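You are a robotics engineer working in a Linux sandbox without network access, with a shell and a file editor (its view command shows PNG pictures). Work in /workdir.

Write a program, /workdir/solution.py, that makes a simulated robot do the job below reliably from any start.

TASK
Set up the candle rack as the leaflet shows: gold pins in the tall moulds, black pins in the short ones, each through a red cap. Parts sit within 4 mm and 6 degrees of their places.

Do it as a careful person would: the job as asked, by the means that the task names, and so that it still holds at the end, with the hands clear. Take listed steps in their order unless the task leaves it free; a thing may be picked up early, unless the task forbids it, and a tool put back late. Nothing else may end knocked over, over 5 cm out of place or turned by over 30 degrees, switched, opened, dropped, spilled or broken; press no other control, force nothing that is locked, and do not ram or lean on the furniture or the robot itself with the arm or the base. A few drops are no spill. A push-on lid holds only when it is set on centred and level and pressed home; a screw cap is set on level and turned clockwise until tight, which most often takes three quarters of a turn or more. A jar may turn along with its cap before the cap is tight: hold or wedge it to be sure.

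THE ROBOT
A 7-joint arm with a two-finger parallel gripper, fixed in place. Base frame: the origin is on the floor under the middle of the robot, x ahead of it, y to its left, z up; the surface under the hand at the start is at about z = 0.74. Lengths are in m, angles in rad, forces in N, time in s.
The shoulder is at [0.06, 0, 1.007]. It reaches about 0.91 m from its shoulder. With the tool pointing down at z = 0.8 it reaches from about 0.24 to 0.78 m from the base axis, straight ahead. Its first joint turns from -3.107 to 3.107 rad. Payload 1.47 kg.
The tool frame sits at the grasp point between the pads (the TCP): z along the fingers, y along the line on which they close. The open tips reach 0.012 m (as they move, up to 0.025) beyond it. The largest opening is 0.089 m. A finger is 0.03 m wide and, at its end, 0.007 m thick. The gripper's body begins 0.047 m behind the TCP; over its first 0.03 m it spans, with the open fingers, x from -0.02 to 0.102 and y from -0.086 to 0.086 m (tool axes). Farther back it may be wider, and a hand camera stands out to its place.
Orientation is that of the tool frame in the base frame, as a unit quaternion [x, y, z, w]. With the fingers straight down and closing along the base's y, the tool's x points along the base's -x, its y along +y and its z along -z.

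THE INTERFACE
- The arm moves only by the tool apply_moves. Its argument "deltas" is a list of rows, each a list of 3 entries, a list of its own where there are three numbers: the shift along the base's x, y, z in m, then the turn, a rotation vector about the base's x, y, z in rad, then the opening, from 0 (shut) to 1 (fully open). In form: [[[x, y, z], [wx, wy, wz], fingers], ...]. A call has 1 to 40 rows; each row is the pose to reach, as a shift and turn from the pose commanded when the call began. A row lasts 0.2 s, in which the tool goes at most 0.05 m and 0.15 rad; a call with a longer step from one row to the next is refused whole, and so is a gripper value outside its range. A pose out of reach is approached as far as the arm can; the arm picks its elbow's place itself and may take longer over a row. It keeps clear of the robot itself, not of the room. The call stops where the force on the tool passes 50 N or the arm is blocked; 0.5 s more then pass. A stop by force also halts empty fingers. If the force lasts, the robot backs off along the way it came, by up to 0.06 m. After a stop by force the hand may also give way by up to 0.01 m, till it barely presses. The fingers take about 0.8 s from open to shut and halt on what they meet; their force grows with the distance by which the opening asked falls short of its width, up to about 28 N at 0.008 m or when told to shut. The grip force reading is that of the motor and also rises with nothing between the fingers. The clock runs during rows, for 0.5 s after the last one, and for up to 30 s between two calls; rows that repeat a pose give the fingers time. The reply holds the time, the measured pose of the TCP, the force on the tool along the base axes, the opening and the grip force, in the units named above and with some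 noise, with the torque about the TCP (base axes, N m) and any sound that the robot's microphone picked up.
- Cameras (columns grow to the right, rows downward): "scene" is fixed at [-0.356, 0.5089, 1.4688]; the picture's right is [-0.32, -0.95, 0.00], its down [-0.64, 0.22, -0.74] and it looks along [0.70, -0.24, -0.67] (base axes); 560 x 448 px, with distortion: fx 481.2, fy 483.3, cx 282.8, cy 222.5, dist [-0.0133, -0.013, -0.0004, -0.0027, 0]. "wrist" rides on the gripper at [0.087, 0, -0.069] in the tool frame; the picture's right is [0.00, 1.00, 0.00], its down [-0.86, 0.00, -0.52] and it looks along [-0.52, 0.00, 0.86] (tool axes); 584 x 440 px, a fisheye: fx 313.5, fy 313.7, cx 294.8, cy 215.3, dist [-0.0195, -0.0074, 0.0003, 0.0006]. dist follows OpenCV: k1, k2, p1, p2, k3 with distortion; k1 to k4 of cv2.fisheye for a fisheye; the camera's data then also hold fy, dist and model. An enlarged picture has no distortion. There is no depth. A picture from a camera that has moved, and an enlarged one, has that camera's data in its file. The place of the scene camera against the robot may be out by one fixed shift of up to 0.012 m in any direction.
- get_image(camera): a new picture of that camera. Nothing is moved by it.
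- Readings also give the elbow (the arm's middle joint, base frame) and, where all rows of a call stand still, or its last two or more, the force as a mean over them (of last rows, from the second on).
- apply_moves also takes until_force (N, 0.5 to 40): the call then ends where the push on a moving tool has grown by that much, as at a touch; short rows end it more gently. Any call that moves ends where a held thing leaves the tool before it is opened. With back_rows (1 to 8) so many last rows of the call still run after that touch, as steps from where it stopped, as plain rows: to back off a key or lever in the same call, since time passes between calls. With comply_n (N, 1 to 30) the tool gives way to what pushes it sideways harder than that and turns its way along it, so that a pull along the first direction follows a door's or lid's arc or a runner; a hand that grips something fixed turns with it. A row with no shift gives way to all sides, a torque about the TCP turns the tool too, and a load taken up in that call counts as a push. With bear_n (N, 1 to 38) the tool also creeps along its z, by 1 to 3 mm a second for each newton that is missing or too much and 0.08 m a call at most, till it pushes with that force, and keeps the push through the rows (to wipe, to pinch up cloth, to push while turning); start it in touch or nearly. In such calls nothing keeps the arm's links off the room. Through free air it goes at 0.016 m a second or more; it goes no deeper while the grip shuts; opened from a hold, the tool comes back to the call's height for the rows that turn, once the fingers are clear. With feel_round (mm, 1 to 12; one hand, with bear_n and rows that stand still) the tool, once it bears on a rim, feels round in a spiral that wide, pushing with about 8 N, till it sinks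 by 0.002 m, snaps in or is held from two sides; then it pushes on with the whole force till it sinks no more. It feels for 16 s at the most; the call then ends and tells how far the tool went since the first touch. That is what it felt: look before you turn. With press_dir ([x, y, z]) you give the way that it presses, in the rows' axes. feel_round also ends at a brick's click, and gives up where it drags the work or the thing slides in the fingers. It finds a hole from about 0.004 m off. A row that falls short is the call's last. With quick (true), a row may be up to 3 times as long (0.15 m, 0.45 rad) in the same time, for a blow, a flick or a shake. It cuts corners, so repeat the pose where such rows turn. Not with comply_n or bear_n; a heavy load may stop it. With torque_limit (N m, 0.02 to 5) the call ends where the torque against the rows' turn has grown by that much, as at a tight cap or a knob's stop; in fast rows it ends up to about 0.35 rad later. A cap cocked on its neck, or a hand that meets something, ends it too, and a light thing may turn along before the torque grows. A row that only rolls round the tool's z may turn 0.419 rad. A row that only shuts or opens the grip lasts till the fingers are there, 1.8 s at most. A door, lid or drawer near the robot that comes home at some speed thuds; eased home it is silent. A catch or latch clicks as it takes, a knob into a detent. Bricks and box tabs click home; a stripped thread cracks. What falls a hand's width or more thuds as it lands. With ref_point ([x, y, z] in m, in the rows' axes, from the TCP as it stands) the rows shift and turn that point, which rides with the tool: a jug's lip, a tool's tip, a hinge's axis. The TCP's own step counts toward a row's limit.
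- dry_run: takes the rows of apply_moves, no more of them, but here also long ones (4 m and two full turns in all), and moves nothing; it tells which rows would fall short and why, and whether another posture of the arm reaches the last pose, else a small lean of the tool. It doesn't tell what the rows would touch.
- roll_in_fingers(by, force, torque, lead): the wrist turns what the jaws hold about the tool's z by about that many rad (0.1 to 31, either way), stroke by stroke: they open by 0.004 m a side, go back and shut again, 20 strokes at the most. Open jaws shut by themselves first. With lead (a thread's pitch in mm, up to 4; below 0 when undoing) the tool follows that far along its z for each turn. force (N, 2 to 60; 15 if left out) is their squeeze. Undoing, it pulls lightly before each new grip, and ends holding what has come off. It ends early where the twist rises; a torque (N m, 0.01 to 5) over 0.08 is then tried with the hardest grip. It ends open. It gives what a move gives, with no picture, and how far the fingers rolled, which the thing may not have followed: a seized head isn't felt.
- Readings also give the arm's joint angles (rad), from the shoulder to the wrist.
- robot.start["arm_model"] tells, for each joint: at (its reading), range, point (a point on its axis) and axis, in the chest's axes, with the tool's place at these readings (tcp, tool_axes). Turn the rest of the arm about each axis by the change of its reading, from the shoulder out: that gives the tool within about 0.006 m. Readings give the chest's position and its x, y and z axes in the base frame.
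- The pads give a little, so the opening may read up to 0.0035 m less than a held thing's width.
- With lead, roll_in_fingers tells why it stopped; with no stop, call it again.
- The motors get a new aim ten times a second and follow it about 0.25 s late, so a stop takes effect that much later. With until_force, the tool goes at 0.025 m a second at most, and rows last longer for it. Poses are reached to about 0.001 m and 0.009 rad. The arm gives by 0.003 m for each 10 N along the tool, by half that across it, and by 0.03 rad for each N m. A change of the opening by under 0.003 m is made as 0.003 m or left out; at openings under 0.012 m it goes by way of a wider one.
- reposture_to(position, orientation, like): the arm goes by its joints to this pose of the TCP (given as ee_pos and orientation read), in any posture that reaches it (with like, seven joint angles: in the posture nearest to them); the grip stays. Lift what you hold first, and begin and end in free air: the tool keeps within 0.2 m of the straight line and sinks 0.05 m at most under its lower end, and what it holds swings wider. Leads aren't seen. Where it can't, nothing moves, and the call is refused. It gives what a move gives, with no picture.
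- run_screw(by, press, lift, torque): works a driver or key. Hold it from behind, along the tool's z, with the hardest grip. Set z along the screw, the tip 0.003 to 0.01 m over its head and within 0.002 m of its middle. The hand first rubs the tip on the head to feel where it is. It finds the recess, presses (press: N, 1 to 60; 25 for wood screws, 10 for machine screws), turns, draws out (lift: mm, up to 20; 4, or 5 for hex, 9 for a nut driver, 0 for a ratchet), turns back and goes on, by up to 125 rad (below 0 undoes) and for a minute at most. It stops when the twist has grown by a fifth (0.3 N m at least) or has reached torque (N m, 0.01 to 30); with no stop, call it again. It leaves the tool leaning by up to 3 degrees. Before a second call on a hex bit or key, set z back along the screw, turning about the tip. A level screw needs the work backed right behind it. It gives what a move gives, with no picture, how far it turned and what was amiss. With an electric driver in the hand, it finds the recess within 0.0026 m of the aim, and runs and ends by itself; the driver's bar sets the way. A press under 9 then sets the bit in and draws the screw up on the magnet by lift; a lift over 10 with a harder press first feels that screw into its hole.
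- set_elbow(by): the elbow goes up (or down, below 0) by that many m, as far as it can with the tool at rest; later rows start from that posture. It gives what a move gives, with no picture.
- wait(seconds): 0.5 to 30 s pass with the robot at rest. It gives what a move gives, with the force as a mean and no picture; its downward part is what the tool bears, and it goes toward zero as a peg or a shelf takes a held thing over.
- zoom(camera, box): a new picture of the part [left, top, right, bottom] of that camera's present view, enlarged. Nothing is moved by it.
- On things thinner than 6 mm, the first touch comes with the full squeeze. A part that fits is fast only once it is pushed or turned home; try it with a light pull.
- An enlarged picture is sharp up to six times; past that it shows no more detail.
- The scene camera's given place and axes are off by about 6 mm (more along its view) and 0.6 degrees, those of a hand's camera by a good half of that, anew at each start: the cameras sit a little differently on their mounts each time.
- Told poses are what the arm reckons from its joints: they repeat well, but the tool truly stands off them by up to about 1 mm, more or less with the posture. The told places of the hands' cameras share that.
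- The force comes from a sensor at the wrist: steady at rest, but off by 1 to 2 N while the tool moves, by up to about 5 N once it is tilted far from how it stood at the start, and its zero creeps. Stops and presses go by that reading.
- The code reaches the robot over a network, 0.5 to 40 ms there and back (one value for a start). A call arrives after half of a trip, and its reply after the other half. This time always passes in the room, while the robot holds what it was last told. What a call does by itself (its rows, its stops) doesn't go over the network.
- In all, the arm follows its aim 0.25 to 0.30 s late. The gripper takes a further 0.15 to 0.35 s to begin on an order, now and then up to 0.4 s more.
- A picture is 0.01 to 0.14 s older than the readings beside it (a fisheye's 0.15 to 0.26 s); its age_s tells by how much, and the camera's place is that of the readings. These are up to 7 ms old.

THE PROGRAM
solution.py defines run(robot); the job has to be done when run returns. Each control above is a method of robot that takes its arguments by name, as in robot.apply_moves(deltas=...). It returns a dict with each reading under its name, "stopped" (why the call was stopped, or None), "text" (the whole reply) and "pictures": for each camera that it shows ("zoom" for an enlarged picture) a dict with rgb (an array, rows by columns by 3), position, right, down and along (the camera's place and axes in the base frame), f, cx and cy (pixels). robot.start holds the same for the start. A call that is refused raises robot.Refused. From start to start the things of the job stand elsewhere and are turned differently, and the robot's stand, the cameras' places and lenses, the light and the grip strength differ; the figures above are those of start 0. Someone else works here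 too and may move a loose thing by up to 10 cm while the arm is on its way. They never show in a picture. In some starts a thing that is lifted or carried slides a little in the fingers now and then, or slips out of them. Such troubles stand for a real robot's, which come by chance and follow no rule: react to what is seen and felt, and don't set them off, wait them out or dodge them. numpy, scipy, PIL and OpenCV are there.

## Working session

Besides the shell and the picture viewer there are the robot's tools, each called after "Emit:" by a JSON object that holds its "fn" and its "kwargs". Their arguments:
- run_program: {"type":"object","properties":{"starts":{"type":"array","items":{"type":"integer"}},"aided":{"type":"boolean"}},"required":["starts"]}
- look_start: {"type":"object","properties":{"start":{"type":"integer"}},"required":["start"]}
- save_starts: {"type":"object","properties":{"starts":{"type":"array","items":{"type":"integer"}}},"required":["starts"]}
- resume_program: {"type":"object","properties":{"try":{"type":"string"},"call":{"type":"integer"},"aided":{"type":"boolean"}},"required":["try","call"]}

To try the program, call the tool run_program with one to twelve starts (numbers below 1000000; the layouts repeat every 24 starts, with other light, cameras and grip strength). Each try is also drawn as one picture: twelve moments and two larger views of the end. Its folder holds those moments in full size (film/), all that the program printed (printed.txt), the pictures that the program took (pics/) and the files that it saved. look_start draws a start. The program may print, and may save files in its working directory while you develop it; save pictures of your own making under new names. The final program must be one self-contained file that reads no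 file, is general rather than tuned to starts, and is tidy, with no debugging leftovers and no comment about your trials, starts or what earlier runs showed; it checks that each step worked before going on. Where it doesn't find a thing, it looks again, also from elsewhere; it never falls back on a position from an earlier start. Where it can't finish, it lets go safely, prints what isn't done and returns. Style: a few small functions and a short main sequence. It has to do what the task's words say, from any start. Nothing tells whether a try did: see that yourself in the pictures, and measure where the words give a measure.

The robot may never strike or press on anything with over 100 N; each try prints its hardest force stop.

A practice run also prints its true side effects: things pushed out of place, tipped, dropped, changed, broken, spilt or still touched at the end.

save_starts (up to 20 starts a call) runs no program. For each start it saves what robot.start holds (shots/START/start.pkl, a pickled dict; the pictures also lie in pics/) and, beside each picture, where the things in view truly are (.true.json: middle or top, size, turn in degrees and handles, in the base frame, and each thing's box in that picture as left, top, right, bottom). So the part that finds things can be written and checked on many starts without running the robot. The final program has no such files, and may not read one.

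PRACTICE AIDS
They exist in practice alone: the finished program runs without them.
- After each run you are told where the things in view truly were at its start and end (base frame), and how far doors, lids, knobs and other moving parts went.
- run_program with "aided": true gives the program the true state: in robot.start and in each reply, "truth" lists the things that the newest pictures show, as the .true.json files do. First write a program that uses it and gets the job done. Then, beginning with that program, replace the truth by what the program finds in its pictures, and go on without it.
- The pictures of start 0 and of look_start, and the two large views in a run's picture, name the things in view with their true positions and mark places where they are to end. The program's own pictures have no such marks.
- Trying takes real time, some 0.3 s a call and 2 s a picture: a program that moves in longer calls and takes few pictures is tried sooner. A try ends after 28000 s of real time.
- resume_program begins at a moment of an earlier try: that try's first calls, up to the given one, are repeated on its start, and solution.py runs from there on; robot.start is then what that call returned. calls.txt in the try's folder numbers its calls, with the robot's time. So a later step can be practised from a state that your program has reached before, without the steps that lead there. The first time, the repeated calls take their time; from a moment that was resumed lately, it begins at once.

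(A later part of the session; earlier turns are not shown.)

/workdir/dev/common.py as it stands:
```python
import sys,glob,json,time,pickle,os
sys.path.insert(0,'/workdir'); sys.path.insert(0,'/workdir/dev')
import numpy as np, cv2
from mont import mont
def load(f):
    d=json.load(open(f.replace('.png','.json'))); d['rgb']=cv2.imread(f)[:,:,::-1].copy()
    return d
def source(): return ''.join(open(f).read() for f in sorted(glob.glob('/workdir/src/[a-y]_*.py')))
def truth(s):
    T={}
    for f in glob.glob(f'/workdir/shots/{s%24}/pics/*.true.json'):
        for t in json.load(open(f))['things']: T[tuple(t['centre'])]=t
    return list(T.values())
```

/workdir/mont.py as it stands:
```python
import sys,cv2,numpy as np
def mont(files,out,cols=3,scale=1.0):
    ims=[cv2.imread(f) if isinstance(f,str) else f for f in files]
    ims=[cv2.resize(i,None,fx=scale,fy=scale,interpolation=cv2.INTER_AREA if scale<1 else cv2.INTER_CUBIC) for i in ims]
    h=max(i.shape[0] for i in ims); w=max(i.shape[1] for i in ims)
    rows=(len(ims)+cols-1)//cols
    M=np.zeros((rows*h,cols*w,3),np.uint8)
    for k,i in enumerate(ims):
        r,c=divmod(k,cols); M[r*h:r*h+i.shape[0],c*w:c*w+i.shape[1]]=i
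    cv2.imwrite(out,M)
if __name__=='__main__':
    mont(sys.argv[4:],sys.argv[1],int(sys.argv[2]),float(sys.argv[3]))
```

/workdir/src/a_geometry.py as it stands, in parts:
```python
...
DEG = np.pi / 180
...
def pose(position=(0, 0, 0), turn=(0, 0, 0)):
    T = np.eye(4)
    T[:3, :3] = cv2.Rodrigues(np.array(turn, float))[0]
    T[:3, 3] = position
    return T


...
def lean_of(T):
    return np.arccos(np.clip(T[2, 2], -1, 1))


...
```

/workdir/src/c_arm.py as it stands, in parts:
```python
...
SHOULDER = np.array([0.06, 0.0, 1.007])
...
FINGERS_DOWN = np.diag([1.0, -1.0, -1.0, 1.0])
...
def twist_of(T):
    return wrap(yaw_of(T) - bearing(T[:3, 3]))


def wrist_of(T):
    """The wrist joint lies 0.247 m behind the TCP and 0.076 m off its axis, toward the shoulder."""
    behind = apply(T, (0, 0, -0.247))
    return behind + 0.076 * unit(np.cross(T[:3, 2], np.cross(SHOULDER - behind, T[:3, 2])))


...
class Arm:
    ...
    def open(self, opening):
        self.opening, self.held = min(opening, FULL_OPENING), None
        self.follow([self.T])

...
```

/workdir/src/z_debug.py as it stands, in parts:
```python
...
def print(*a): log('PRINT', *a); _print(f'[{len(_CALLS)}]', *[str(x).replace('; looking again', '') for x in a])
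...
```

```bash
cd /workdir; cat dev/call.py; cat dev/rec.py; cat dev/replay.py; cat lg.sh; ls runs | tail -30; grep -n "PRINT" runs/015_start*/log.txt | cut -c1-170
```

```text
from common import *
st,c=pickle.load(open('/workdir/runs/'+sys.argv[1]+'/calls.pkl','rb'))
for i in sys.argv[2:]:
    n,k,r=c[int(i)-1]; rows=k.get('deltas')
    print(i,n,{a:b for a,b in k.items() if a!='deltas'}, '' if not rows else ('rows',len(rows),[np.round(np.array(x[0])*1000).astype(int).tolist() for x in rows[:14]]))
    print('   ',r['text'].replace('\n','; ')[:700])
from common import *
exec(source())
class Run:
    def __init__(s,name,mount=None):
        s.dir='/workdir/runs/'+name
        s.st,s.calls=pickle.load(open(s.dir+'/calls.pkl','rb'))
        files=[f for f in sorted(glob.glob(s.dir+'/pics/*.png'),key=lambda f:int(os.path.basename(f).split('_')[0])) if '/000_' not in f]
        k=0; s.pic={}
        for i,(n,kw,r) in enumerate(s.calls):
            if r.get('pictures'): s.pic[i+1]=files[k]; k+=1
        if mount is None:
            if os.path.exists(s.dir+'/mount.npy'): mount=np.load(s.dir+'/mount.npy')
            else:
                c=pickle.load(open('/workdir/dev/cal.pkl','rb'))[int(name.split('start')[1])]; mount=c[0] if isinstance(c,tuple) else c
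        s.mount=mount
    def arm(s,n):
        while 'ee_pos' not in s.calls[n-1][2] or s.calls[n-1][0] in ('get_image','zoom'): n-=1
        r=s.calls[n-1][2]; T=pose(r['ee_pos']); T[:3,:3]=Rotation.from_quat(r['orientation']).as_matrix(); return T,r['width']
    def view(s,n):
        p=dict(list(s.calls[n-1][2]['pictures'].values())[0]); p['rgb']=cv2.imread(s.pic[n])[:,:,::-1].copy(); p['file']=s.pic[n]
        T,w=s.arm(n); return View(p,s.mount,[Thing('hand',T,hand_shape(max(w,0)))])
    def views(s,a,b): return [s.view(n) for n in s.pic if a<=n<=b]
def overlay(things,v,others=(),label='',crop=None):
    im=v.picture['rgb'][:,:,::-1].copy(); z=1
    if crop:
        c=v.project(apply(things[0].T,things[0].shape.high[2]/2*UP)); z=3; o=np.clip(c-crop,0,np.array(im.shape[1::-1])-2*crop).astype(int)
        im=cv2.resize(im[o[1]:o[1]+2*crop,o[0]:o[0]+2*crop],None,fx=z,fy=z,interpolation=cv2.INTER_CUBIC)
    else: o=np.zeros(2)
    for thing in things:
        P,Tn=visible_edges(thing,v,others)
        if len(P)>2:
            W=apply(thing.T,P); uv=v.project(W); px,n,ok=v.edges_near(W,Tn@thing.T[:3,:3].T,0.5*MM); r=abs(((uv-px)*n).sum(1))
            for p,g in zip((uv-o+.5)*z-.5,ok&(r<1)): cv2.circle(im,(int(p[0]*16),int(p[1]*16)),18,(0,255,0) if g else (255,0,255),-1,cv2.LINE_AA,4)
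    cv2.putText(im,label,(4,16),0,0.55,(0,255,255),1,cv2.LINE_AA); return im
def r1(a,n=1): return np.round(np.asarray(a,float),n).tolist()
# usage: replay.py rundir [first last] [who/kind filter]  -> replays recorded replies; draws fits between the calls first..last
from common import *
import argparse
ap=argparse.ArgumentParser(); ap.add_argument('run'); ap.add_argument('first',type=int); ap.add_argument('last',type=int); ap.add_argument('-f',default=''); ap.add_argument('-c',type=int,default=3); ap.add_argument('-s',type=float,default=1); ap.add_argument('-own',action='store_true'); ap.add_argument('-q',action='store_true')
A=ap.parse_args()
run_dir=A.run if os.path.isdir(A.run) else 'runs/'+A.run
code=open(run_dir+'/solution.py').read() if A.own else source()+open('/workdir/src/z_debug.py').read()
exec(compile(code,'sol','exec'))
st,calls=pickle.load(open(run_dir+'/calls.pkl','rb'))
files=[f for f in sorted(glob.glob(run_dir+'/pics/*.png'),key=lambda f:int(os.path.basename(f).split('_')[0])) if '/000_' not in f]
class End(BaseException): pass
class Fake:
    Refused=type('Refused',(Exception,),{})
    def __init__(s):
        s.start=st; s.i=0; s.k=0
        for c in st['pictures']: st['pictures'][c]['rgb']=cv2.imread(f'{run_dir}/pics/000_{c}.png')[:,:,::-1].copy()
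    def __getattr__(s,name):
        def call(**kw):
            if s.i>=min(len(calls),A.last): raise End()
            n,k,rep=calls[s.i]; s.i+=1
            if n!=name: _print('diverged at',s.i,n,name); raise End()
            rep=dict(rep)
            if rep.get('pictures'):
                rep['pictures']={c:dict(p) for c,p in rep['pictures'].items()}
                for c,p in rep['pictures'].items(): p['rgb']=cv2.imread(files[s.k])[:,:,::-1].copy(); p['file']=files[s.k]; s.k+=1
            return rep
        return call
ims=[]; FITS=[]
def overlay(thing,v,others,label=''):
    im=v.picture['rgb'][:,:,::-1].copy(); P,Tn=visible_edges(thing,v,others)
    if len(P)>2:
        W=apply(thing.T,P); uv=v.project(W); px,n,ok=v.edges_near(W,Tn@thing.T[:3,:3].T,0.5*MM); r=abs(((uv-px)*n).sum(1))
        for p,g in zip(uv,ok&(r<1)): cv2.circle(im,(int(p[0]*16),int(p[1]*16)),18,(0,255,0) if g else (255,0,255),-1,cv2.LINE_AA,4)
    cv2.putText(im,label,(4,16),0,0.55,(0,255,255),1,cv2.LINE_AA); return im
def draw(n,who,thing,views,others,q):
    if n>=A.first and all(w in who+' '+thing.kind for w in A.f.split()):
        for v in views[:6]: ims.append(overlay(thing,v,others,f"{n} {who} {thing.kind} {q:.2f} {os.path.basename(v.picture['file'])[:3]}"))
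_DRAW.append(draw)
try: run(Fake())
except End: pass
if not A.q: _print('\n'.join(l[:170] for l in _LOG if int(l[1:l.index(']')])>=A.first))
if ims: mont(ims,'m.png',min(A.c,len(ims)),A.s)
#!/bin/sh
# lg.sh run first last
awk -v a=${2:-0} -v b=${3:-99999} -F'[][]' '/^\[/{n=$2} n>=a&&n<=b' /workdir/runs/$1/log.txt | grep -v ' spot ' | sed 's/, /,/g; s/  */ /g' | cut -c1-${4:-130}
008_start10
008_start11
008_start2
008_start3
008_start4
008_start5
008_start6
008_start7
008_start8
008_start9
009_start3
010_start3
011_start3
012_start0
012_start2
012_start3
012_start6
013_start1
013_start10
013_start11
013_start4
013_start5
013_start7
013_start8
013_start9
014_start7
015_start1
015_start10
015_start4
015_start7
runs/015_start1/log.txt:28:[57] PRINT dropped tall mould; looking again
runs/015_start1/log.txt:54:[116] PRINT dropped tall mould; looking again
runs/015_start1/log.txt:81:[184] PRINT it is not clear which way up the tall mould is; looking again
runs/015_start1/log.txt:86:[205] PRINT the arm fell short of its aim; looking again
runs/015_start1/log.txt:91:[226] PRINT the arm fell short of its aim; looking again
runs/015_start1/log.txt:96:[247] PRINT the arm fell short of its aim; looking again
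runs/015_start1/log.txt:101:[268] PRINT the arm fell short of its aim; looking again
runs/015_start1/log.txt:106:[289] PRINT the arm fell short of its aim; looking again
runs/015_start1/log.txt:111:[310] PRINT the arm fell short of its aim; looking again
runs/015_start1/log.txt:116:[331] PRINT the arm fell short of its aim; looking again
runs/015_start1/log.txt:121:[352] PRINT the arm fell short of its aim; looking again
runs/015_start1/log.txt:126:[373] PRINT the arm fell short of its aim; looking again
runs/015_start1/log.txt:131:[394] PRINT the arm fell short of its aim; looking again
runs/015_start1/log.txt:136:[415] PRINT the arm fell short of its aim; looking again
runs/015_start1/log.txt:141:[436] PRINT the arm fell short of its aim; looking again
runs/015_start1/log.txt:142:[436] PRINT Not done: a tall mould could not be put in
runs/015_start10/log.txt:28:[62] PRINT dropped tall mould; looking again
runs/015_start10/log.txt:42:[112] PRINT Not done: row 1 steps farther than a row can; nothing moved
runs/015_start4/log.txt:16:[42] PRINT dropped plate; looking again
runs/015_start4/log.txt:53:[110] PRINT dropped tall mould; looking again
runs/015_start4/log.txt:82:[172] PRINT the tall mould is not where it was; looking again
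runs/015_start4/log.txt:84:[184] PRINT the arm fell short of its aim; looking again
runs/015_start4/log.txt:101:[229] PRINT the tall mould is not where it was; looking again
runs/015_start4/log.txt:103:[241] PRINT the arm fell short of its aim; looking again
runs/015_start4/log.txt:112:[268] PRINT it is not clear which way up the tall mould is; looking again
runs/015_start4/log.txt:121:[294] PRINT it is not clear which way up the tall mould is; looking again
runs/015_start4/log.txt:130:[320] PRINT it is not clear which way up the tall mould is; looking again
runs/015_start4/log.txt:139:[346] PRINT it is not clear which way up the tall mould is; looking again
runs/015_start4/log.txt:148:[372] PRINT it is not clear which way up the tall mould is; looking again
runs/015_start4/log.txt:157:[398] PRINT it is not clear which way up the tall mould is; looking again
runs/015_start4/log.txt:166:[424] PRINT it is not clear which way up the tall mould is; looking again
runs/015_start4/log.txt:175:[450] PRINT it is not clear which way up the tall mould is; looking again
runs/015_start4/log.txt:184:[476] PRINT it is not clear which way up the tall mould is; looking again
runs/015_start4/log.txt:193:[502] PRINT it is not clear which way up the tall mould is; looking again
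runs/015_start4/log.txt:194:[502] PRINT Not done: a tall mould could not be put in
runs/015_start7/log.txt:28:[57] PRINT dropped tall mould; looking again
runs/015_start7/log.txt:51:[106] PRINT it is not clear which way up the tall mould is; looking again
runs/015_start7/log.txt:56:[127] PRINT the arm fell short of its aim; looking again
runs/015_start7/log.txt:61:[148] PRINT the arm fell short of its aim; looking again
runs/015_start7/log.txt:66:[169] PRINT the arm fell short of its aim; looking again
runs/015_start7/log.txt:71:[190] PRINT the arm fell short of its aim; looking again
runs/015_start7/log.txt:76:[211] PRINT the arm fell short of its aim; looking again
runs/015_start7/log.txt:81:[232] PRINT the arm fell short of its aim; looking again
runs/015_start7/log.txt:86:[253] PRINT the arm fell short of its aim; looking again
runs/015_start7/log.txt:91:[274] PRINT the arm fell short of its aim; looking again
runs/015_start7/log.txt:96:[295] PRINT the arm fell short of its aim; looking again
runs/015_start7/log.txt:101:[316] PRINT the arm fell short of its aim; looking again
runs/015_start7/log.txt:106:[337] PRINT the arm fell short of its aim; looking again
runs/015_start7/log.txt:111:[358] PRINT the arm fell short of its aim; looking again
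runs/015_start7/log.txt:116:[379] PRINT the arm fell short of its aim; looking again
runs/015_start7/log.txt:121:[400] PRINT the arm fell short of its aim; looking again
runs/015_start7/log.txt:126:[421] PRINT the arm fell short of its aim; looking again
runs/015_start7/log.txt:127:[421] PRINT Not done: a tall mould could not be put in
```

```bash
cd /workdir; cat > dev/js.py <<'E'
from common import *
exec(source())
st,c=pickle.load(open('/workdir/runs/'+sys.argv[1]+'/calls.pkl','rb'))
a,b=int(sys.argv[2]),int(sys.argv[3])
prev=None
for i,(n,k,r) in enumerate(c,1):
    if 'ee_pos' not in r: continue
    T=pose(r['ee_pos']); T[:3,:3]=Rotation.from_quat(r['orientation']).as_matrix()
    if a<=i<=b and n in('apply_moves','reposture_to'):
        err=''
        if n=='apply_moves' and prev is not None:
            d=k['deltas'][-1]; G=pose(turn=d[1])@prev; G[:3,3]=prev[:3,3]+d[0]
            err='err %s %.1fdeg'%(np.round((T[:3,3]-G[:3,3])*1000).astype(int),np.linalg.norm(cv2.Rodrigues(G[:3,:3]@T[:3,:3].T)[0])/DEG)
        key=[x for x in r if 'joint' in x][0]
        print(i,n[:5],len(k.get('deltas',[])),np.round(T[:3,3]*1000).astype(int),'tw%d ln%d'%(twist_of(T)/DEG,lean_of(T@FINGERS_DOWN)/DEG),'wr%.3f'%np.linalg.norm(wrist_of(T)-SHOULDER),np.round(r[key],2).tolist(),err)
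    prev=T
E
cd dev; python3 js.py 015_start7 106 130; python3 js.py 015_start4 165 186; python3 js.py 015_start10 100 112;  python3 call.py 015_start7 127
```

```text
107 apply 3 [601 196 894] tw-5 ln55 wr0.331 [0.69, 0.33, -0.3, 2.48, 0.11, -0.61, 0.07] err [0 0 0] 0.0deg
108 apply 8 [601 195 945] tw-5 ln55 wr0.330 [0.76, 0.18, -0.35, 2.48, 0.22, -0.47, -0.05] err [0 0 0] 0.0deg
109 apply 5 [601 195 944] tw-5 ln55 wr0.330 [0.76, 0.18, -0.35, 2.48, 0.22, -0.47, -0.05] err [0 0 0] 0.0deg
110 apply 29 [ 418  404 1079] tw0 ln25 wr0.451 [0.28, 0.53, 1.01, 1.21, 2.54, -1.21, -2.77] err [0 0 0] 0.1deg
112 apply 21 [ 586  120 1080] tw0 ln25 wr0.452 [-0.32, 0.52, 0.94, 1.2, 2.59, -1.2, -2.8] err [0 0 0] 0.1deg
114 apply 21 [ 558 -210 1079] tw0 ln24 wr0.452 [-0.94, 0.52, 0.95, 1.2, 2.58, -1.2, -2.8] err [0 0 0] 0.2deg
116 apply 21 [ 341 -461 1080] tw0 ln25 wr0.452 [-1.58, 0.52, 0.98, 1.2, 2.57, -1.21, -2.78] err [0 0 0] 0.4deg
118 apply 14 [ 238 -290 1079] tw0 ln20 wr0.333 [-2.74, 0.59, 2.29, 2.02, 2.48, -1.27, -2.43] err [ 0  0 -1] 0.4deg
120 apply 15 [ 374 -132 1079] tw0 ln20 wr0.334 [-2.26, 0.5, 2.32, 1.99, 2.59, -1.21, -2.56] err [0 0 0] 0.2deg
122 apply 15 [ 391   76 1079] tw0 ln19 wr0.335 [-1.65, 0.48, 2.33, 1.99, 2.6, -1.21, -2.56] err [ 0  1 -1] 0.5deg
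124 apply 15 [ 285  254 1079] tw0 ln20 wr0.334 [-1.02, 0.5, 2.32, 1.99, 2.59, -1.22, -2.55] err [ 0 -1  0] 0.1deg
126 apply 3 [ 285  254 1079] tw0 ln20 wr0.334 [-1.02, 0.5, 2.33, 1.99, 2.59, -1.22, -2.55] err [0 0 0] 0.0deg
127 apply 38 [ 321  257 1079] tw47 ln11 wr0.399 [-0.36, 0.98, 2.08, 1.78, 2.27, -1.65, -3.06] err [-52   4 122] 59.2deg
128 apply 3 [ 321  257 1079] tw47 ln11 wr0.399 [-0.36, 0.98, 2.08, 1.78, 2.27, -1.65, -3.06] err [0 0 0] 0.1deg
129 apply 8 [ 320  258 1082] tw46 ln11 wr0.402 [-0.36, 0.98, 2.08, 1.77, 2.27, -1.66, -3.06] err [ -1   0 -46] 0.1deg
130 apply 5 [ 320  258 1082] tw46 ln11 wr0.402 [-0.36, 0.98, 2.08, 1.77, 2.27, -1.66, -3.06] err [0 0 0] 0.1deg
165 apply 3 [ 547 -394  767] tw120 ln0 wr0.551 [-0.18, 0.91, -0.68, 1.48, 0.65, 0.99, -2.47] err [0 0 0] 0.0deg
166 apply 10 [ 547 -393  842] tw120 ln0 wr0.557 [-0.17, 0.79, -0.72, 1.45, 0.56, 1.11, -2.42] err [1 0 1] 0.4deg
167 apply 3 [ 547 -393  842] tw120 ln0 wr0.557 [-0.17, 0.79, -0.72, 1.45, 0.56, 1.11, -2.42] err [0 0 0] 0.0deg
168 apply 40 [ 550 -371  924] tw-7 ln33 wr0.423 [0.49, 0.6, -1.18, 2.04, 1.07, 0.43, -0.58] err [-1  0  0] 0.2deg
169 apply 20 [ 552 -362  924] tw-61 ln47 wr0.477 [0.69, 1.36, -1.54, 1.84, 0.81, 0.82, 0.82] err [0 0 0] 0.2deg
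171 apply 9 [ 551 -361  830] tw-61 ln48 wr0.474 [0.67, 1.48, -1.39, 1.85, 0.9, 0.71, 0.89] err [0 0 0] 0.5deg
173 apply 3 [ 551 -361  830] tw-61 ln48 wr0.475 [0.66, 1.48, -1.39, 1.84, 0.89, 0.72, 0.89] err [0 0 0] 0.4deg
174 apply 8 [ 552 -361  880] tw-61 ln48 wr0.476 [0.68, 1.41, -1.47, 1.85, 0.83, 0.78, 0.86] err [0 0 0] 0.0deg
175 apply 5 [ 552 -361  880] tw-61 ln48 wr0.476 [0.68, 1.41, -1.47, 1.85, 0.83, 0.78, 0.86] err [0 0 0] 0.0deg
176 apply 36 [ 417 -404 1079] tw0 ln24 wr0.451 [0.86, 0.46, -1.92, 1.98, 0.63, 0.96, -0.43] err [0 0 0] 0.2deg
178 apply 19 [ 579 -150 1079] tw0 ln24 wr0.452 [1.33, 0.59, -1.9, 1.96, 0.77, 1.03, -0.52] err [0 0 0] 0.2deg
180 apply 19 [ 579  151 1079] tw0 ln24 wr0.452 [1.83, 0.69, -1.91, 1.94, 0.88, 1.11, -0.57] err [0 0 0] 0.3deg
182 apply 19 [ 418  405 1080] tw0 ln25 wr0.452 [2.52, 0.51, -1.91, 1.97, 0.68, 0.98, -0.46] err [0 0 0] 0.2deg
184 apply 14 [ 326  302 1079] tw0 ln21 wr0.364 [3.06, 0.77, -2.47, 2.32, 0.63, 1.14, -0.5] err [41 47  0] 1.8deg
185 apply 3 [ 326  302 1079] tw0 ln21 wr0.364 [3.06, 0.77, -2.47, 2.32, 0.63, 1.14, -0.5] err [0 0 0] 0.1deg
186 apply 8 [ 326  301 1129] tw0 ln21 wr0.403 [3.04, 0.74, -2.52, 2.18, 0.58, 1.26, -0.47] err [ 0 -1  0] 0.2deg
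100 apply 10 [ 102  368 1080] tw0 ln20 wr0.349 [2.18, -0.78, -0.51, 2.39, -0.49, 1.14, 0.41] err [0 0 0] 0.6deg
102 apply 11 [ 243  322 1080] tw0 ln19 wr0.353 [1.94, -0.84, -0.61, 2.36, -0.61, 1.23, 0.51] err [1 0 0] 0.5deg
104 apply 11 [ 353  225 1080] tw0 ln19 wr0.352 [1.68, -0.93, -0.67, 2.36, -0.71, 1.3, 0.6] err [0 0 0] 0.4deg
106 apply 11 [ 418   92 1080] tw0 ln20 wr0.350 [1.42, -1.02, -0.71, 2.35, -0.82, 1.39, 0.69] err [0 0 0] 0.3deg
108 apply 11 [ 425  -55 1079] tw0 ln19 wr0.352 [1.15, -1.12, -0.74, 2.33, -0.91, 1.5, 0.76] err [-1  0  0] 0.4deg
110 apply 3 [ 425  -55 1079] tw0 ln19 wr0.352 [1.15, -1.12, -0.74, 2.33, -0.91, 1.5, 0.76] err [0 0 0] 0.0deg
111 apply 40 [ 391  440 1079] tw66 ln8 wr0.557 [3.0, -0.85, -1.45, 1.43, -0.78, 1.64, -0.67] err [1 0 0] 0.3deg
112 apply 40 [ 375  458 1079] tw69 ln8 wr0.561 [3.06, -0.73, -1.6, 1.42, -0.63, 1.56, -0.8] err [ 409 -215  118] 88.4deg
127 apply_moves {} ('rows', 38, [[0, 0, 0], [1, 0, 0], [2, 0, 0], [4, 0, 0], [6, 1, 0], [9, 1, 0], [12, 1, 0], [16, 2, 0], [20, 2, 0], [24, 2, 0], [29, 2, 0], [33, 2, 0], [38, 2, 0], [43, 2, 0]])
    t: 343.6; ee_pos: [0.3207, 0.2572, 1.0787]; orientation: [0.693, 0.714, 0.07, -0.075]; force: [0.3, 0.6, 0.5]; wrist_torque: [-0.1, 0.04, 0.01]; width: 0.0887; finger_force: 0.0; joint angles: [-0.36, 0.983, 2.079, 1.777, 2.269, -1.651, -3.065]; elbow: [0.2909, -0.038, 1.191]; out of reach, approached as far as the arm can: row 14 (row 14: joint 6, 7 at its end (1 is at the shoulder); short by 0.008 m and 0.14 rad); joints allow a turn about the tool's z of: [6.283, 0.0]; chest position: [-0.0, -0.0001, 1.007]; chest axes: [[1.0, 0.0, 0.0], [0.0, 1.0, 0.0], [0.0, 0.0, 1.0]]
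```

```bash
cd /workdir/dev; cat > j3.py <<'E'
from common import *
for d in sorted(glob.glob('/workdir/runs/'+sys.argv[1])):
    st,c=pickle.load(open(d+'/calls.pkl','rb'))
    J=np.array([r[[x for x in r if 'joint' in x][0]] for n,k,r in c if n=='apply_moves'])
    E=np.array([r['elbow'] for n,k,r in c if n=='apply_moves'])
    print(d[-11:],len(c),'min',J.min(0).round(1),'max',J.max(0).round(1),'elbow z',E[:,2].min(), 'j3',J[::len(J)//12,2].round(1).tolist())
print([k for k in c[5][2]])
E
python3 j3.py '01[23]_*'; python3 js.py 015_start7 1 107 | cut -c1-120 | awk 'NR%2==0'; grep -rn "set_elbow" /workdir/old /workdir/probelib.py -l | head
```

```text
/012_start0 443 min [-0.2 -0.9 -0.4  0.8 -0.5  0.4 -1.7] max [1.2 1.  0.8 2.9 0.3 1.5 1.9] elbow z 1.1209 j3 [-0.1, 0.4, 0.0, -0.0, 0.2, 0.5, -0.1, 0.1, 0.3, 0.5, 0.3, 0.5]
/012_start2 403 min [-0.  -0.8 -0.2  0.8 -0.4  0.  -1.8] max [1.2 1.2 0.6 2.8 0.3 1.5 1.9] elbow z 1.0699 j3 [0.1, -0.0, 0.2, -0.1, 0.2, 0.3, 0.1, -0.0, 0.1, 0.4, 0.5, 0.4, 0.1]
/012_start3 490 min [-0.5 -1.6 -1.3  1.2 -0.7  0.4 -1.6] max [1.5 0.9 0.5 3.1 0.7 1.5 1.7] elbow z 1.0481 j3 [0.1, -1.1, -1.1, -0.7, -0.0, -0.3, -0.5, -0.1, -0.1, -0.2, 0.2, 0.2, -0.1]
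/012_start6 404 min [-0.6 -1.5 -2.3  0.8 -0.8  0.4 -1.9] max [3.1 1.2 0.5 3.1 0.7 1.5 1.8] elbow z 1.089 j3 [-0.1, -1.0, -0.9, -1.3, -2.0, -1.9, -1.6, -1.1, -0.9, -0.6, -2.2, -0.6, -0.7]
/013_start1 406 min [-0.3 -0.9 -0.1  0.8 -0.5  0.4 -1.9] max [1.  1.  0.9 2.8 0.4 1.5 1.8] elbow z 1.1218 j3 [0.1, 0.2, 0.6, 0.2, 0.5, 0.2, 0.2, 0.2, 0.3, 0.4, 0.5, 0.5, 0.3]
013_start10 358 min [-0.2 -0.8 -0.5  0.8 -0.4  0.3 -1.8] max [1.2 1.1 0.5 2.8 0.3 1.5 1.9] elbow z 1.105 j3 [-0.1, -0.1, -0.1, -0.0, 0.0, -0.1, 0.1, -0.2, 0.1, 0.1, 0.4, 0.4, -0.1]
013_start11 489 min [-0.1 -0.9 -0.7  1.1 -0.5  0.4 -1.7] max [1.5 0.9 0.8 2.8 0.5 1.5 2. ] elbow z 1.1451 j3 [0.1, -0.1, -0.1, 0.2, 0.2, 0.2, 0.6, 0.3, 0.4, 0.4, 0.6, 0.3, 0.1]
/013_start4 395 min [-0.7 -1.  -0.9  0.8 -0.5  0.4 -1.8] max [1.3 1.1 0.6 2.9 0.5 1.5 1.8] elbow z 1.1052 j3 [0.1, -0.6, -0.6, -0.5, -0.3, -0.7, -0.6, -0.6, -0.4, -0.4, -0.1, -0.4, -0.0]
/013_start5 446 min [-0.8 -0.9 -0.9  0.8 -0.6  0.  -1.8] max [0.7 1.2 0.6 3.  0.7 1.5 2.1] elbow z 1.0709 j3 [-0.1, -0.6, -0.4, -0.3, -0.3, 0.0, -0.6, -0.6, -0.5, -0.5, -0.2, -0.2, -0.8]
/013_start7 382 min [-0.7 -1.  -0.6  0.8 -0.4  0.4 -1.6] max [0.7 1.  0.3 2.9 0.3 1.5 2. ] elbow z 1.1188 j3 [-0.1, -0.3, -0.2, -0.4, -0.2, -0.1, -0.1, -0.1, -0.2, -0.3, 0.0, 0.1, -0.2]
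/013_start8 440 min [ 0.1 -0.9 -0.8  0.8 -0.5  0.4 -1.7] max [1.7 1.1 0.4 2.7 0.4 1.5 2.1] elbow z 1.097 j3 [-0.0, -0.5, -0.6, 0.0, -0.2, -0.4, -0.3, 0.3, -0.2, 0.3, -0.3, -0.0, 0.0]
/013_start9 379 min [-1.  -1.6 -0.7  1.  -0.5  0.4 -1.3] max [0.7 1.  0.5 3.1 0.4 1.5 2. ] elbow z 1.065 j3 [-0.1, -0.5, -0.0, -0.4, -0.4, -0.7, -0.2, -0.4, -0.2, 0.0, -0.1, -0.0, -0.2]
['stopped', 'text', 'taken', 'pictures']
2 apply 5 [ 456   60 1100] tw0 ln0 wr0.470 [0.29, -0.26, -0.12, 1.93, -0.03, 1.47, 0.03] err [0 0 0] 0.1deg
5 apply 21 [ 586  120 1080] tw0 ln24 wr0.453 [0.28, -0.12, -0.05, 2.0, 0.0, 0.83, -0.0] err [0 0 0] 0.4deg
9 apply 21 [ 342 -460 1080] tw0 ln25 wr0.452 [-0.36, -0.15, -0.62, 2.01, -0.13, 0.82, 0.09] err [0 0 0] 0.2deg
13 apply 15 [ 374 -132 1080] tw0 ln20 wr0.334 [-0.06, -0.79, -0.23, 2.46, -0.24, 1.11, 0.21] err [1 0 0] 0.2deg
17 apply 15 [ 285  255 1080] tw0 ln19 wr0.334 [0.66, -0.78, 0.13, 2.47, 0.14, 1.1, -0.12] err [ 0  0 -1] 0.2deg
21 apply 21 [428  18 956] tw49 ln0 wr0.352 [0.51, -0.36, -0.43, 2.4, -0.16, 1.08, -0.74] err [0 0 0] 0.4deg
25 apply 29 [455 -51 956] tw0 ln0 wr0.379 [0.27, -0.24, -0.38, 2.3, -0.1, 1.07, 0.08] err [-1  0  0] 0.3deg
29 apply 16 [ 336 -100  957] tw-107 ln0 wr0.293 [-0.16, -0.62, -0.16, 2.62, -0.1, 1.14, 1.97] err [-1  0  0] 0.2deg
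32 apply 13 [381 -40 924] tw-83 ln0 wr0.299 [0.04, -0.45, -0.15, 2.6, -0.09, 1.0, 1.53] err [0 0 0] 0.5deg
36 apply 5 [382 -42 790] tw-83 ln0 wr0.250 [0.04, -0.11, -0.18, 2.77, -0.04, 0.48, 1.48] err [0 0 0] 0.2deg
38 apply 5 [381 -41 766] tw-83 ln0 wr0.247 [0.05, -0.02, -0.18, 2.78, -0.01, 0.38, 1.46] err [0 0 0] 0.0deg
40 apply 16 [583  56 895] tw81 ln0 wr0.471 [0.33, 0.27, -0.24, 1.92, 0.07, 0.96, -1.48] err [0 0 0] 0.3deg
43 apply 26 [582  12 806] tw86 ln0 wr0.450 [0.24, 0.4, -0.22, 2.02, 0.13, 0.74, -1.6] err [1 0 5] 0.1deg
45 apply 8 [581  12 861] tw86 ln0 wr0.457 [0.24, 0.3, -0.23, 1.99, 0.09, 0.86, -1.57] err [-1  0  0] 0.3deg
48 apply 24 [402 146 924] tw7 ln0 wr0.339 [0.42, -0.28, -0.02, 2.46, -0.01, 0.96, -0.12] err [ 1 -1  0] 0.3deg
52 apply 5 [402 146 876] tw6 ln0 wr0.318 [0.42, -0.19, -0.02, 2.53, 0.0, 0.81, -0.12] err [0 0 0] 0.4deg
54 apply 5 [402 146 840] tw6 ln0 wr0.307 [0.42, -0.11, -0.01, 2.57, 0.01, 0.68, -0.13] err [0 0 0] 0.0deg
56 apply 3 [402 146 913] tw6 ln2 wr0.321 [0.41, -0.29, -0.01, 2.52, 0.01, 0.87, -0.13] err [0 0 0] 0.3deg
58 apply 3 [402 146 913] tw6 ln2 wr0.321 [0.41, -0.29, -0.01, 2.52, 0.01, 0.87, -0.13] err [0 0 0] 0.0deg
60 apply 5 [402 146 964] tw6 ln2 wr0.347 [0.45, -0.36, -0.05, 2.42, -0.01, 1.03, -0.11] err [0 0 0] 0.0deg
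63 apply 21 [ 587  120 1079] tw0 ln24 wr0.453 [0.3, -0.12, -0.08, 2.0, -0.01, 0.83, 0.0] err [ 0 -1  0] 0.3deg
67 apply 21 [ 342 -461 1078] tw0 ln25 wr0.451 [-0.27, -0.16, -0.7, 2.01, -0.16, 0.82, 0.11] err [ 0  0 -1] 0.2deg
71 apply 15 [ 373 -131 1080] tw0 ln19 wr0.334 [-0.07, -0.79, -0.23, 2.47, -0.23, 1.12, 0.2] err [-1  1  1] 0.2deg
75 apply 15 [ 284  255 1079] tw0 ln19 wr0.334 [0.66, -0.77, 0.13, 2.47, 0.13, 1.1, -0.12] err [-1  0  0] 0.3deg
78 apply 38 [370 251 958] tw110 ln0 wr0.379 [1.0, -0.24, -0.3, 2.3, -0.08, 1.07, -1.86] err [0 0 1] 0.2deg
82 apply 29 [432 138 957] tw-110 ln0 wr0.377 [0.74, -0.24, -0.36, 2.31, -0.1, 1.07, 2.02] err [-1  0  0] 0.3deg
85 apply 31 [496 184 924] tw7 ln0 wr0.431 [0.8, 0.07, -0.41, 2.09, 0.03, 0.99, -0.14] err [-1  0  0] 0.3deg
89 apply 5 [498 186 876] tw7 ln0 wr0.416 [0.88, 0.15, -0.49, 2.16, 0.09, 0.85, -0.19] err [0 0 0] 0.2deg
91 apply 5 [498 187 840] tw7 ln0 wr0.408 [0.86, 0.22, -0.47, 2.19, 0.14, 0.76, -0.23] err [0 0 0] 0.0deg
95 apply 5 [622  84 907] tw4 ln0 wr0.512 [0.64, 0.44, -0.57, 1.72, 0.26, 1.06, -0.25] err [0 0 0] 0.2deg
97 apply 3 [622  84 865] tw4 ln0 wr0.502 [0.62, 0.49, -0.55, 1.77, 0.3, 0.96, -0.27] err [0 0 0] 0.0deg
100 apply 3 [621  84 932] tw4 ln0 wr0.519 [0.62, 0.4, -0.56, 1.69, 0.23, 1.12, -0.23] err [0 0 0] 0.0deg
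103 apply 6 [614 199 892] tw-4 ln0 wr0.531 [0.74, 0.52, -0.49, 1.62, 0.26, 1.07, -0.09] err [0 1 0] 0.4deg
107 apply 3 [601 196 894] tw-5 ln55 wr0.331 [0.69, 0.33, -0.3, 2.48, 0.11, -0.61, 0.07] err [0 0 0] 0.0deg
```

```bash
cd /workdir; grep -h "L_eye_part" runs/015_*/log.txt | cut -c1-170 | head -30; python3 dev/replay.py 015_start4 255 270 -f eye_part -c 2 -s 1.4 -q -own; ls runs/015_start4/pics | wc -l
```

```text
[35]  fit L_eye_part plate q0.94 m317 d [0.7, 0.6, -0.0] [-0.2, 0.3, 0.0] at [379.7, 170.0, 757.3] 
[51]  fit L_eye_part tall mould q0.75 m70 d [-0.2, -0.7, -0.4] [0.0, 0.0, 0.0] at [406.6, 457.0, 793.7] rival tall mould m56
[88]  fit L_eye_part tall mould q0.73 m66 d [1.0, 0.1, -0.4] [0.0, 0.0, 0.0] at [186.0, 574.1, 793.8] rival tall mould m55
[110]  fit L_eye_part tall mould q0.70 m60 d [0.6, 0.2, -0.3] [0.0, 0.0, 0.0] at [392.0, 636.9, 793.8] rival tall mould m55
[155]  fit L_eye_part tall mould q0.67 m42 d [-0.9, -0.4, -0.0] [-0.4, 0.6, -0.0] at [398.3, 541.8, 760.6] axis [-0.09, 1.0, 0.01] 
[169]  fit L_eye_part tall mould q0.57 m23 d [3.1, -1.2, 1.3] [0.1, -1.4, 0.0] at [340.3, 531.0, 759.4] axis [-1.0, -0.03, 0.02] 
[182]  fit L_eye_part tall mould q0.67 m48 d [0.4, -2.7, 0.3] [0.0, 0.0, 0.0] at [343.9, 528.1, 793.8] axis [0.0, 0.0, -1.0] rival tall mould m-50
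[184]  fit L_eye_part tall mould q0.74 m54 d [0.3, -0.1, 0.1] [0.0, 0.0, 0.0] at [344.1, 528.3, 793.9] rival tall mould m39
[35]  fit L_eye_part plate q0.94 m309 d [0.5, -0.1, -0.4] [-0.1, 0.2, 0.0] at [382.6, 193.5, 757.8] 
[56]  fit L_eye_part tall mould q0.75 m70 d [0.3, -0.8, -0.3] [0.0, 0.0, 0.0] at [109.3, 328.5, 794.3] rival tall mould m51
[36]  fit L_eye_part plate q0.94 m312 d [-0.1, 0.9, -0.5] [-0.2, -0.0, 0.1] at [378.1, 75.8, 757.0] 
[66]  fit L_eye_part plate q0.94 m313 d [-0.1, 1.0, -0.4] [-0.1, 0.0, 0.1] at [378.3, 77.9, 757.2] 
[86]  fit L_eye_part tall mould q0.70 m61 d [-0.3, 0.4, -0.4] [0.0, 0.0, 0.0] at [343.3, 526.8, 793.7] rival tall mould m49
[104]  fit L_eye_part tall mould q0.68 m56 d [-0.1, 0.5, -0.2] [0.0, 0.0, 0.0] at [693.4, 155.0, 793.9] rival tall mould m46
[141]  fit L_eye_part tall mould q0.70 m61 d [-0.0, -0.1, -0.1] [0.0, 0.0, 0.0] at [666.3, 273.6, 794.0] rival tall mould m52
[158]  fit L_eye_part tall mould q0.61 m38 d [-0.4, -0.4, 0.6] [-0.4, 0.3, -0.0] at [724.3, 242.4, 760.4] axis [0.52, 0.85, 0.02] 
[172]  fit L_eye_part tall mould q0.38 m1 d [1.7, -3.6, -0.4] [-1.6, -0.8, 0.0] at [550.6, -382.4, 760.2] axis [0.11, 0.99, 0.01] 
[216]  fit L_eye_part tall mould q0.56 m22 d [3.4, -0.8, -0.1] [-0.1, -1.5, 0.0] at [552.1, -383.2, 759.3] axis [0.14, 0.99, 0.03] 
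[229]  fit L_eye_part tall mould q0.17 m-34 d [1.1, 1.3, 0.1] [0.0, 0.0, 0.0] at [548.7, -380.0, 794.0] axis [0.0, -0.0, -1.0] rival tall mould m-44
[266]  fit L_eye_part tall mould q0.69 m52 d [-0.2, -0.4, 0.3] [0.0, 0.0, 0.0] at [551.1, -378.3, 793.8] axis [0.0, -0.0, -1.0] rival tall mould m49
[268]  fit L_eye_part tall mould q0.74 m55 d [0.5, -0.3, 0.4] [0.0, 0.0, 0.0] at [551.3, -378.8, 794.2] rival tall mould m43
[292]  fit L_eye_part tall mould q0.71 m55 d [0.1, -0.2, 0.3] [0.0, 0.0, 0.0] at [550.8, -378.6, 793.8] axis [0.0, -0.0, -1.0] rival tall mould m44
[294]  fit L_eye_part tall mould q0.76 m56 d [0.4, 0.3, 0.4] [0.0, 0.0, 0.0] at [551.3, -378.7, 794.2] rival tall mould m45
[318]  fit L_eye_part tall mould q0.70 m53 d [0.0, -0.1, 0.4] [0.0, 0.0, 0.0] at [551.0, -378.6, 793.7] axis [0.0, -0.0, -1.0] rival tall mould m46
[320]  fit L_eye_part tall mould q0.73 m53 d [0.2, 0.1, 0.6] [0.0, 0.0, 0.0] at [551.2, -378.7, 794.3] rival tall mould m43
[344]  fit L_eye_part tall mould q0.70 m54 d [-0.3, -0.1, 0.2] [0.0, 0.0, 0.0] at [551.0, -378.6, 793.9] axis [0.0, -0.0, -1.0] rival tall mould m46
[346]  fit L_eye_part tall mould q0.74 m54 d [0.4, 0.2, 0.4] [0.0, 0.0, 0.0] at [551.4, -378.7, 794.3] rival tall mould m41
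[370]  fit L_eye_part tall mould q0.72 m57 d [0.1, 0.2, 0.1] [0.0, 0.0, 0.0] at [551.1, -378.6, 793.9] axis [0.0, -0.0, -1.0] rival tall mould m45
[372]  fit L_eye_part tall mould q0.74 m53 d [0.2, 0.3, 0.2] [0.0, 0.0, 0.0] at [551.4, -378.6, 794.1] rival tall mould m43
[396]  fit L_eye_part tall mould q0.70 m54 d [-0.3, -1.0, 0.3] [0.0, 0.0, 0.0] at [550.9, -378.5, 793.8] axis [0.0, -0.0, -1.0] rival tall mould m46
[42] dropped plate
[110] dropped tall mould
[172] the tall mould is not where it was
[184] the arm fell short of its aim
[229] the tall mould is not where it was
[241] the arm fell short of its aim
[268] it is not clear which way up the tall mould is
380
```

View /workdir/m.png

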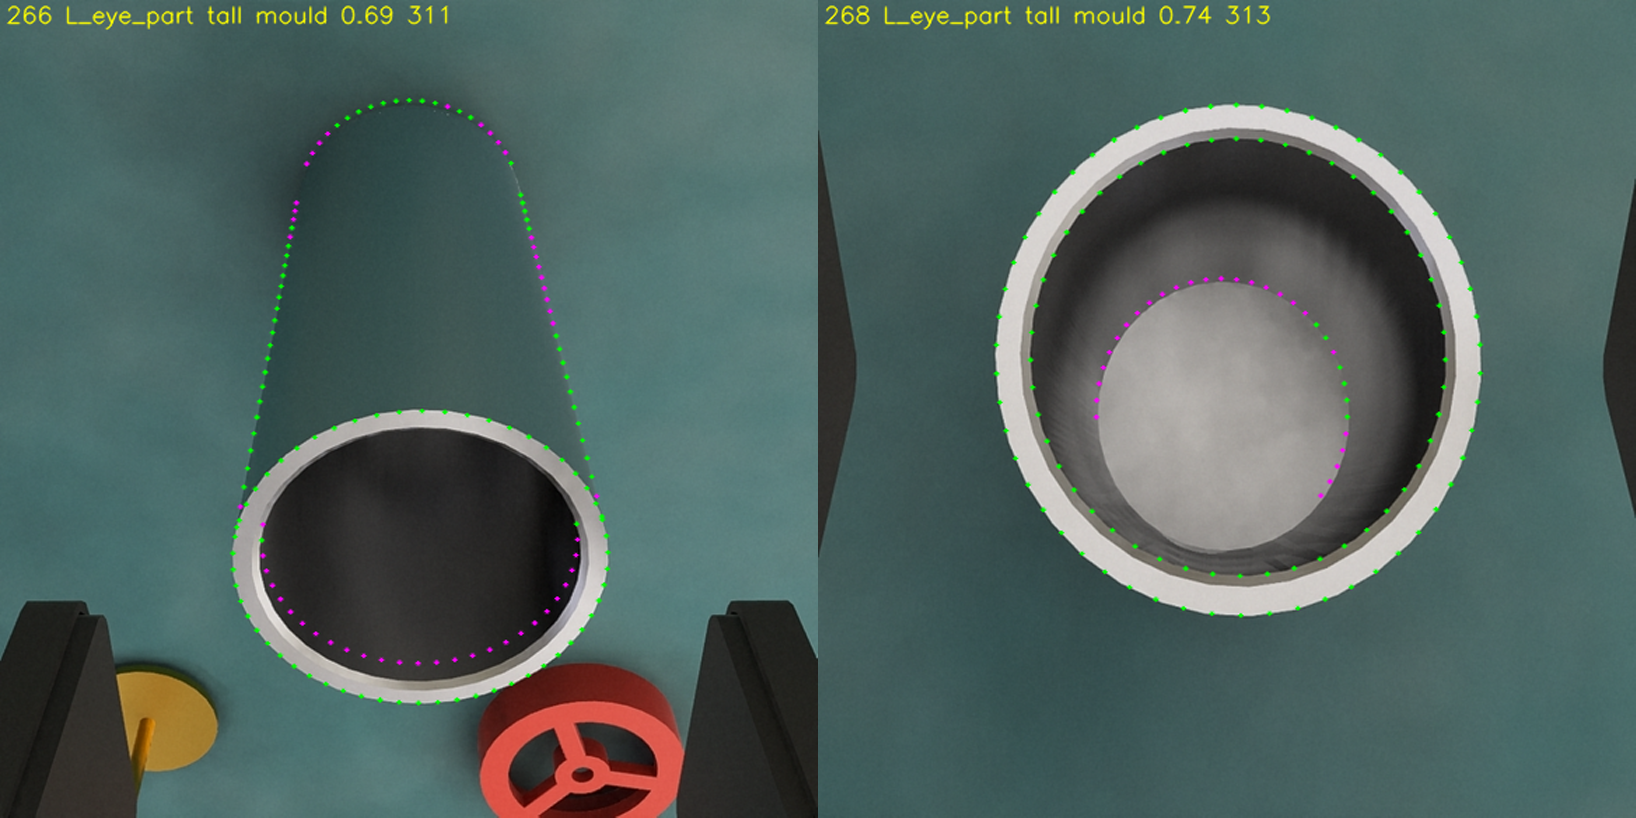

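```bash
cd /workdir/dev; python3 - <<'E'
import pickle
st,c=pickle.load(open('/workdir/runs/015_start7/calls.pkl','rb'))
print([k for k in c[1][2]], [k for k in st])
E
cat ed.py; cat common.py; cat /workdir/mk.sh
```

```text
['stopped', 'text', 't', 'ee_pos', 'orientation', 'force', 'mean force', 'wrist_torque', 'width', 'finger_force', 'joint angles', 'elbow', "joints allow a turn about the tool's z of", 'chest position', 'chest axes', 'pictures'] ['stopped', 'text', 't', 'ee_pos', 'orientation', 'force', 'wrist_torque', 'width', 'finger_force', 'joint angles', 'elbow', 'chest position', 'chest axes', 'pictures', 'arm_model']
def sub(f,a,b):
    f='/workdir/src/'+f; s=open(f).read(); assert s.count(a)==1,(f,s.count(a),a); open(f,'w').write(s.replace(a,b))
def between(f,a,b,new):
    f='/workdir/src/'+f; s=open(f).read(); i=s.index(a); j=s.index(b,i) if b else len(s); open(f,'w').write(s[:i]+new+s[j:])
import sys,glob,json,time,pickle,os
sys.path.insert(0,'/workdir'); sys.path.insert(0,'/workdir/dev')
import numpy as np, cv2
from mont import mont
def load(f):
    d=json.load(open(f.replace('.png','.json'))); d['rgb']=cv2.imread(f)[:,:,::-1].copy()
    return d
def source(): return ''.join(open(f).read() for f in sorted(glob.glob('/workdir/src/[a-y]_*.py')))
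def truth(s):
    T={}
    for f in glob.glob(f'/workdir/shots/{s%24}/pics/*.true.json'):
        for t in json.load(open(f))['things']: T[tuple(t['centre'])]=t
    return list(T.values())
#!/bin/sh
cd /workdir; if [ "$1" = final ]; then cat src/[a-y]_*.py > solution.py; else cat src/[a-z]_*.py > solution.py; fi; python3 -c "import ast;ast.parse(open('/workdir/solution.py').read())"; wc -l solution.py
```

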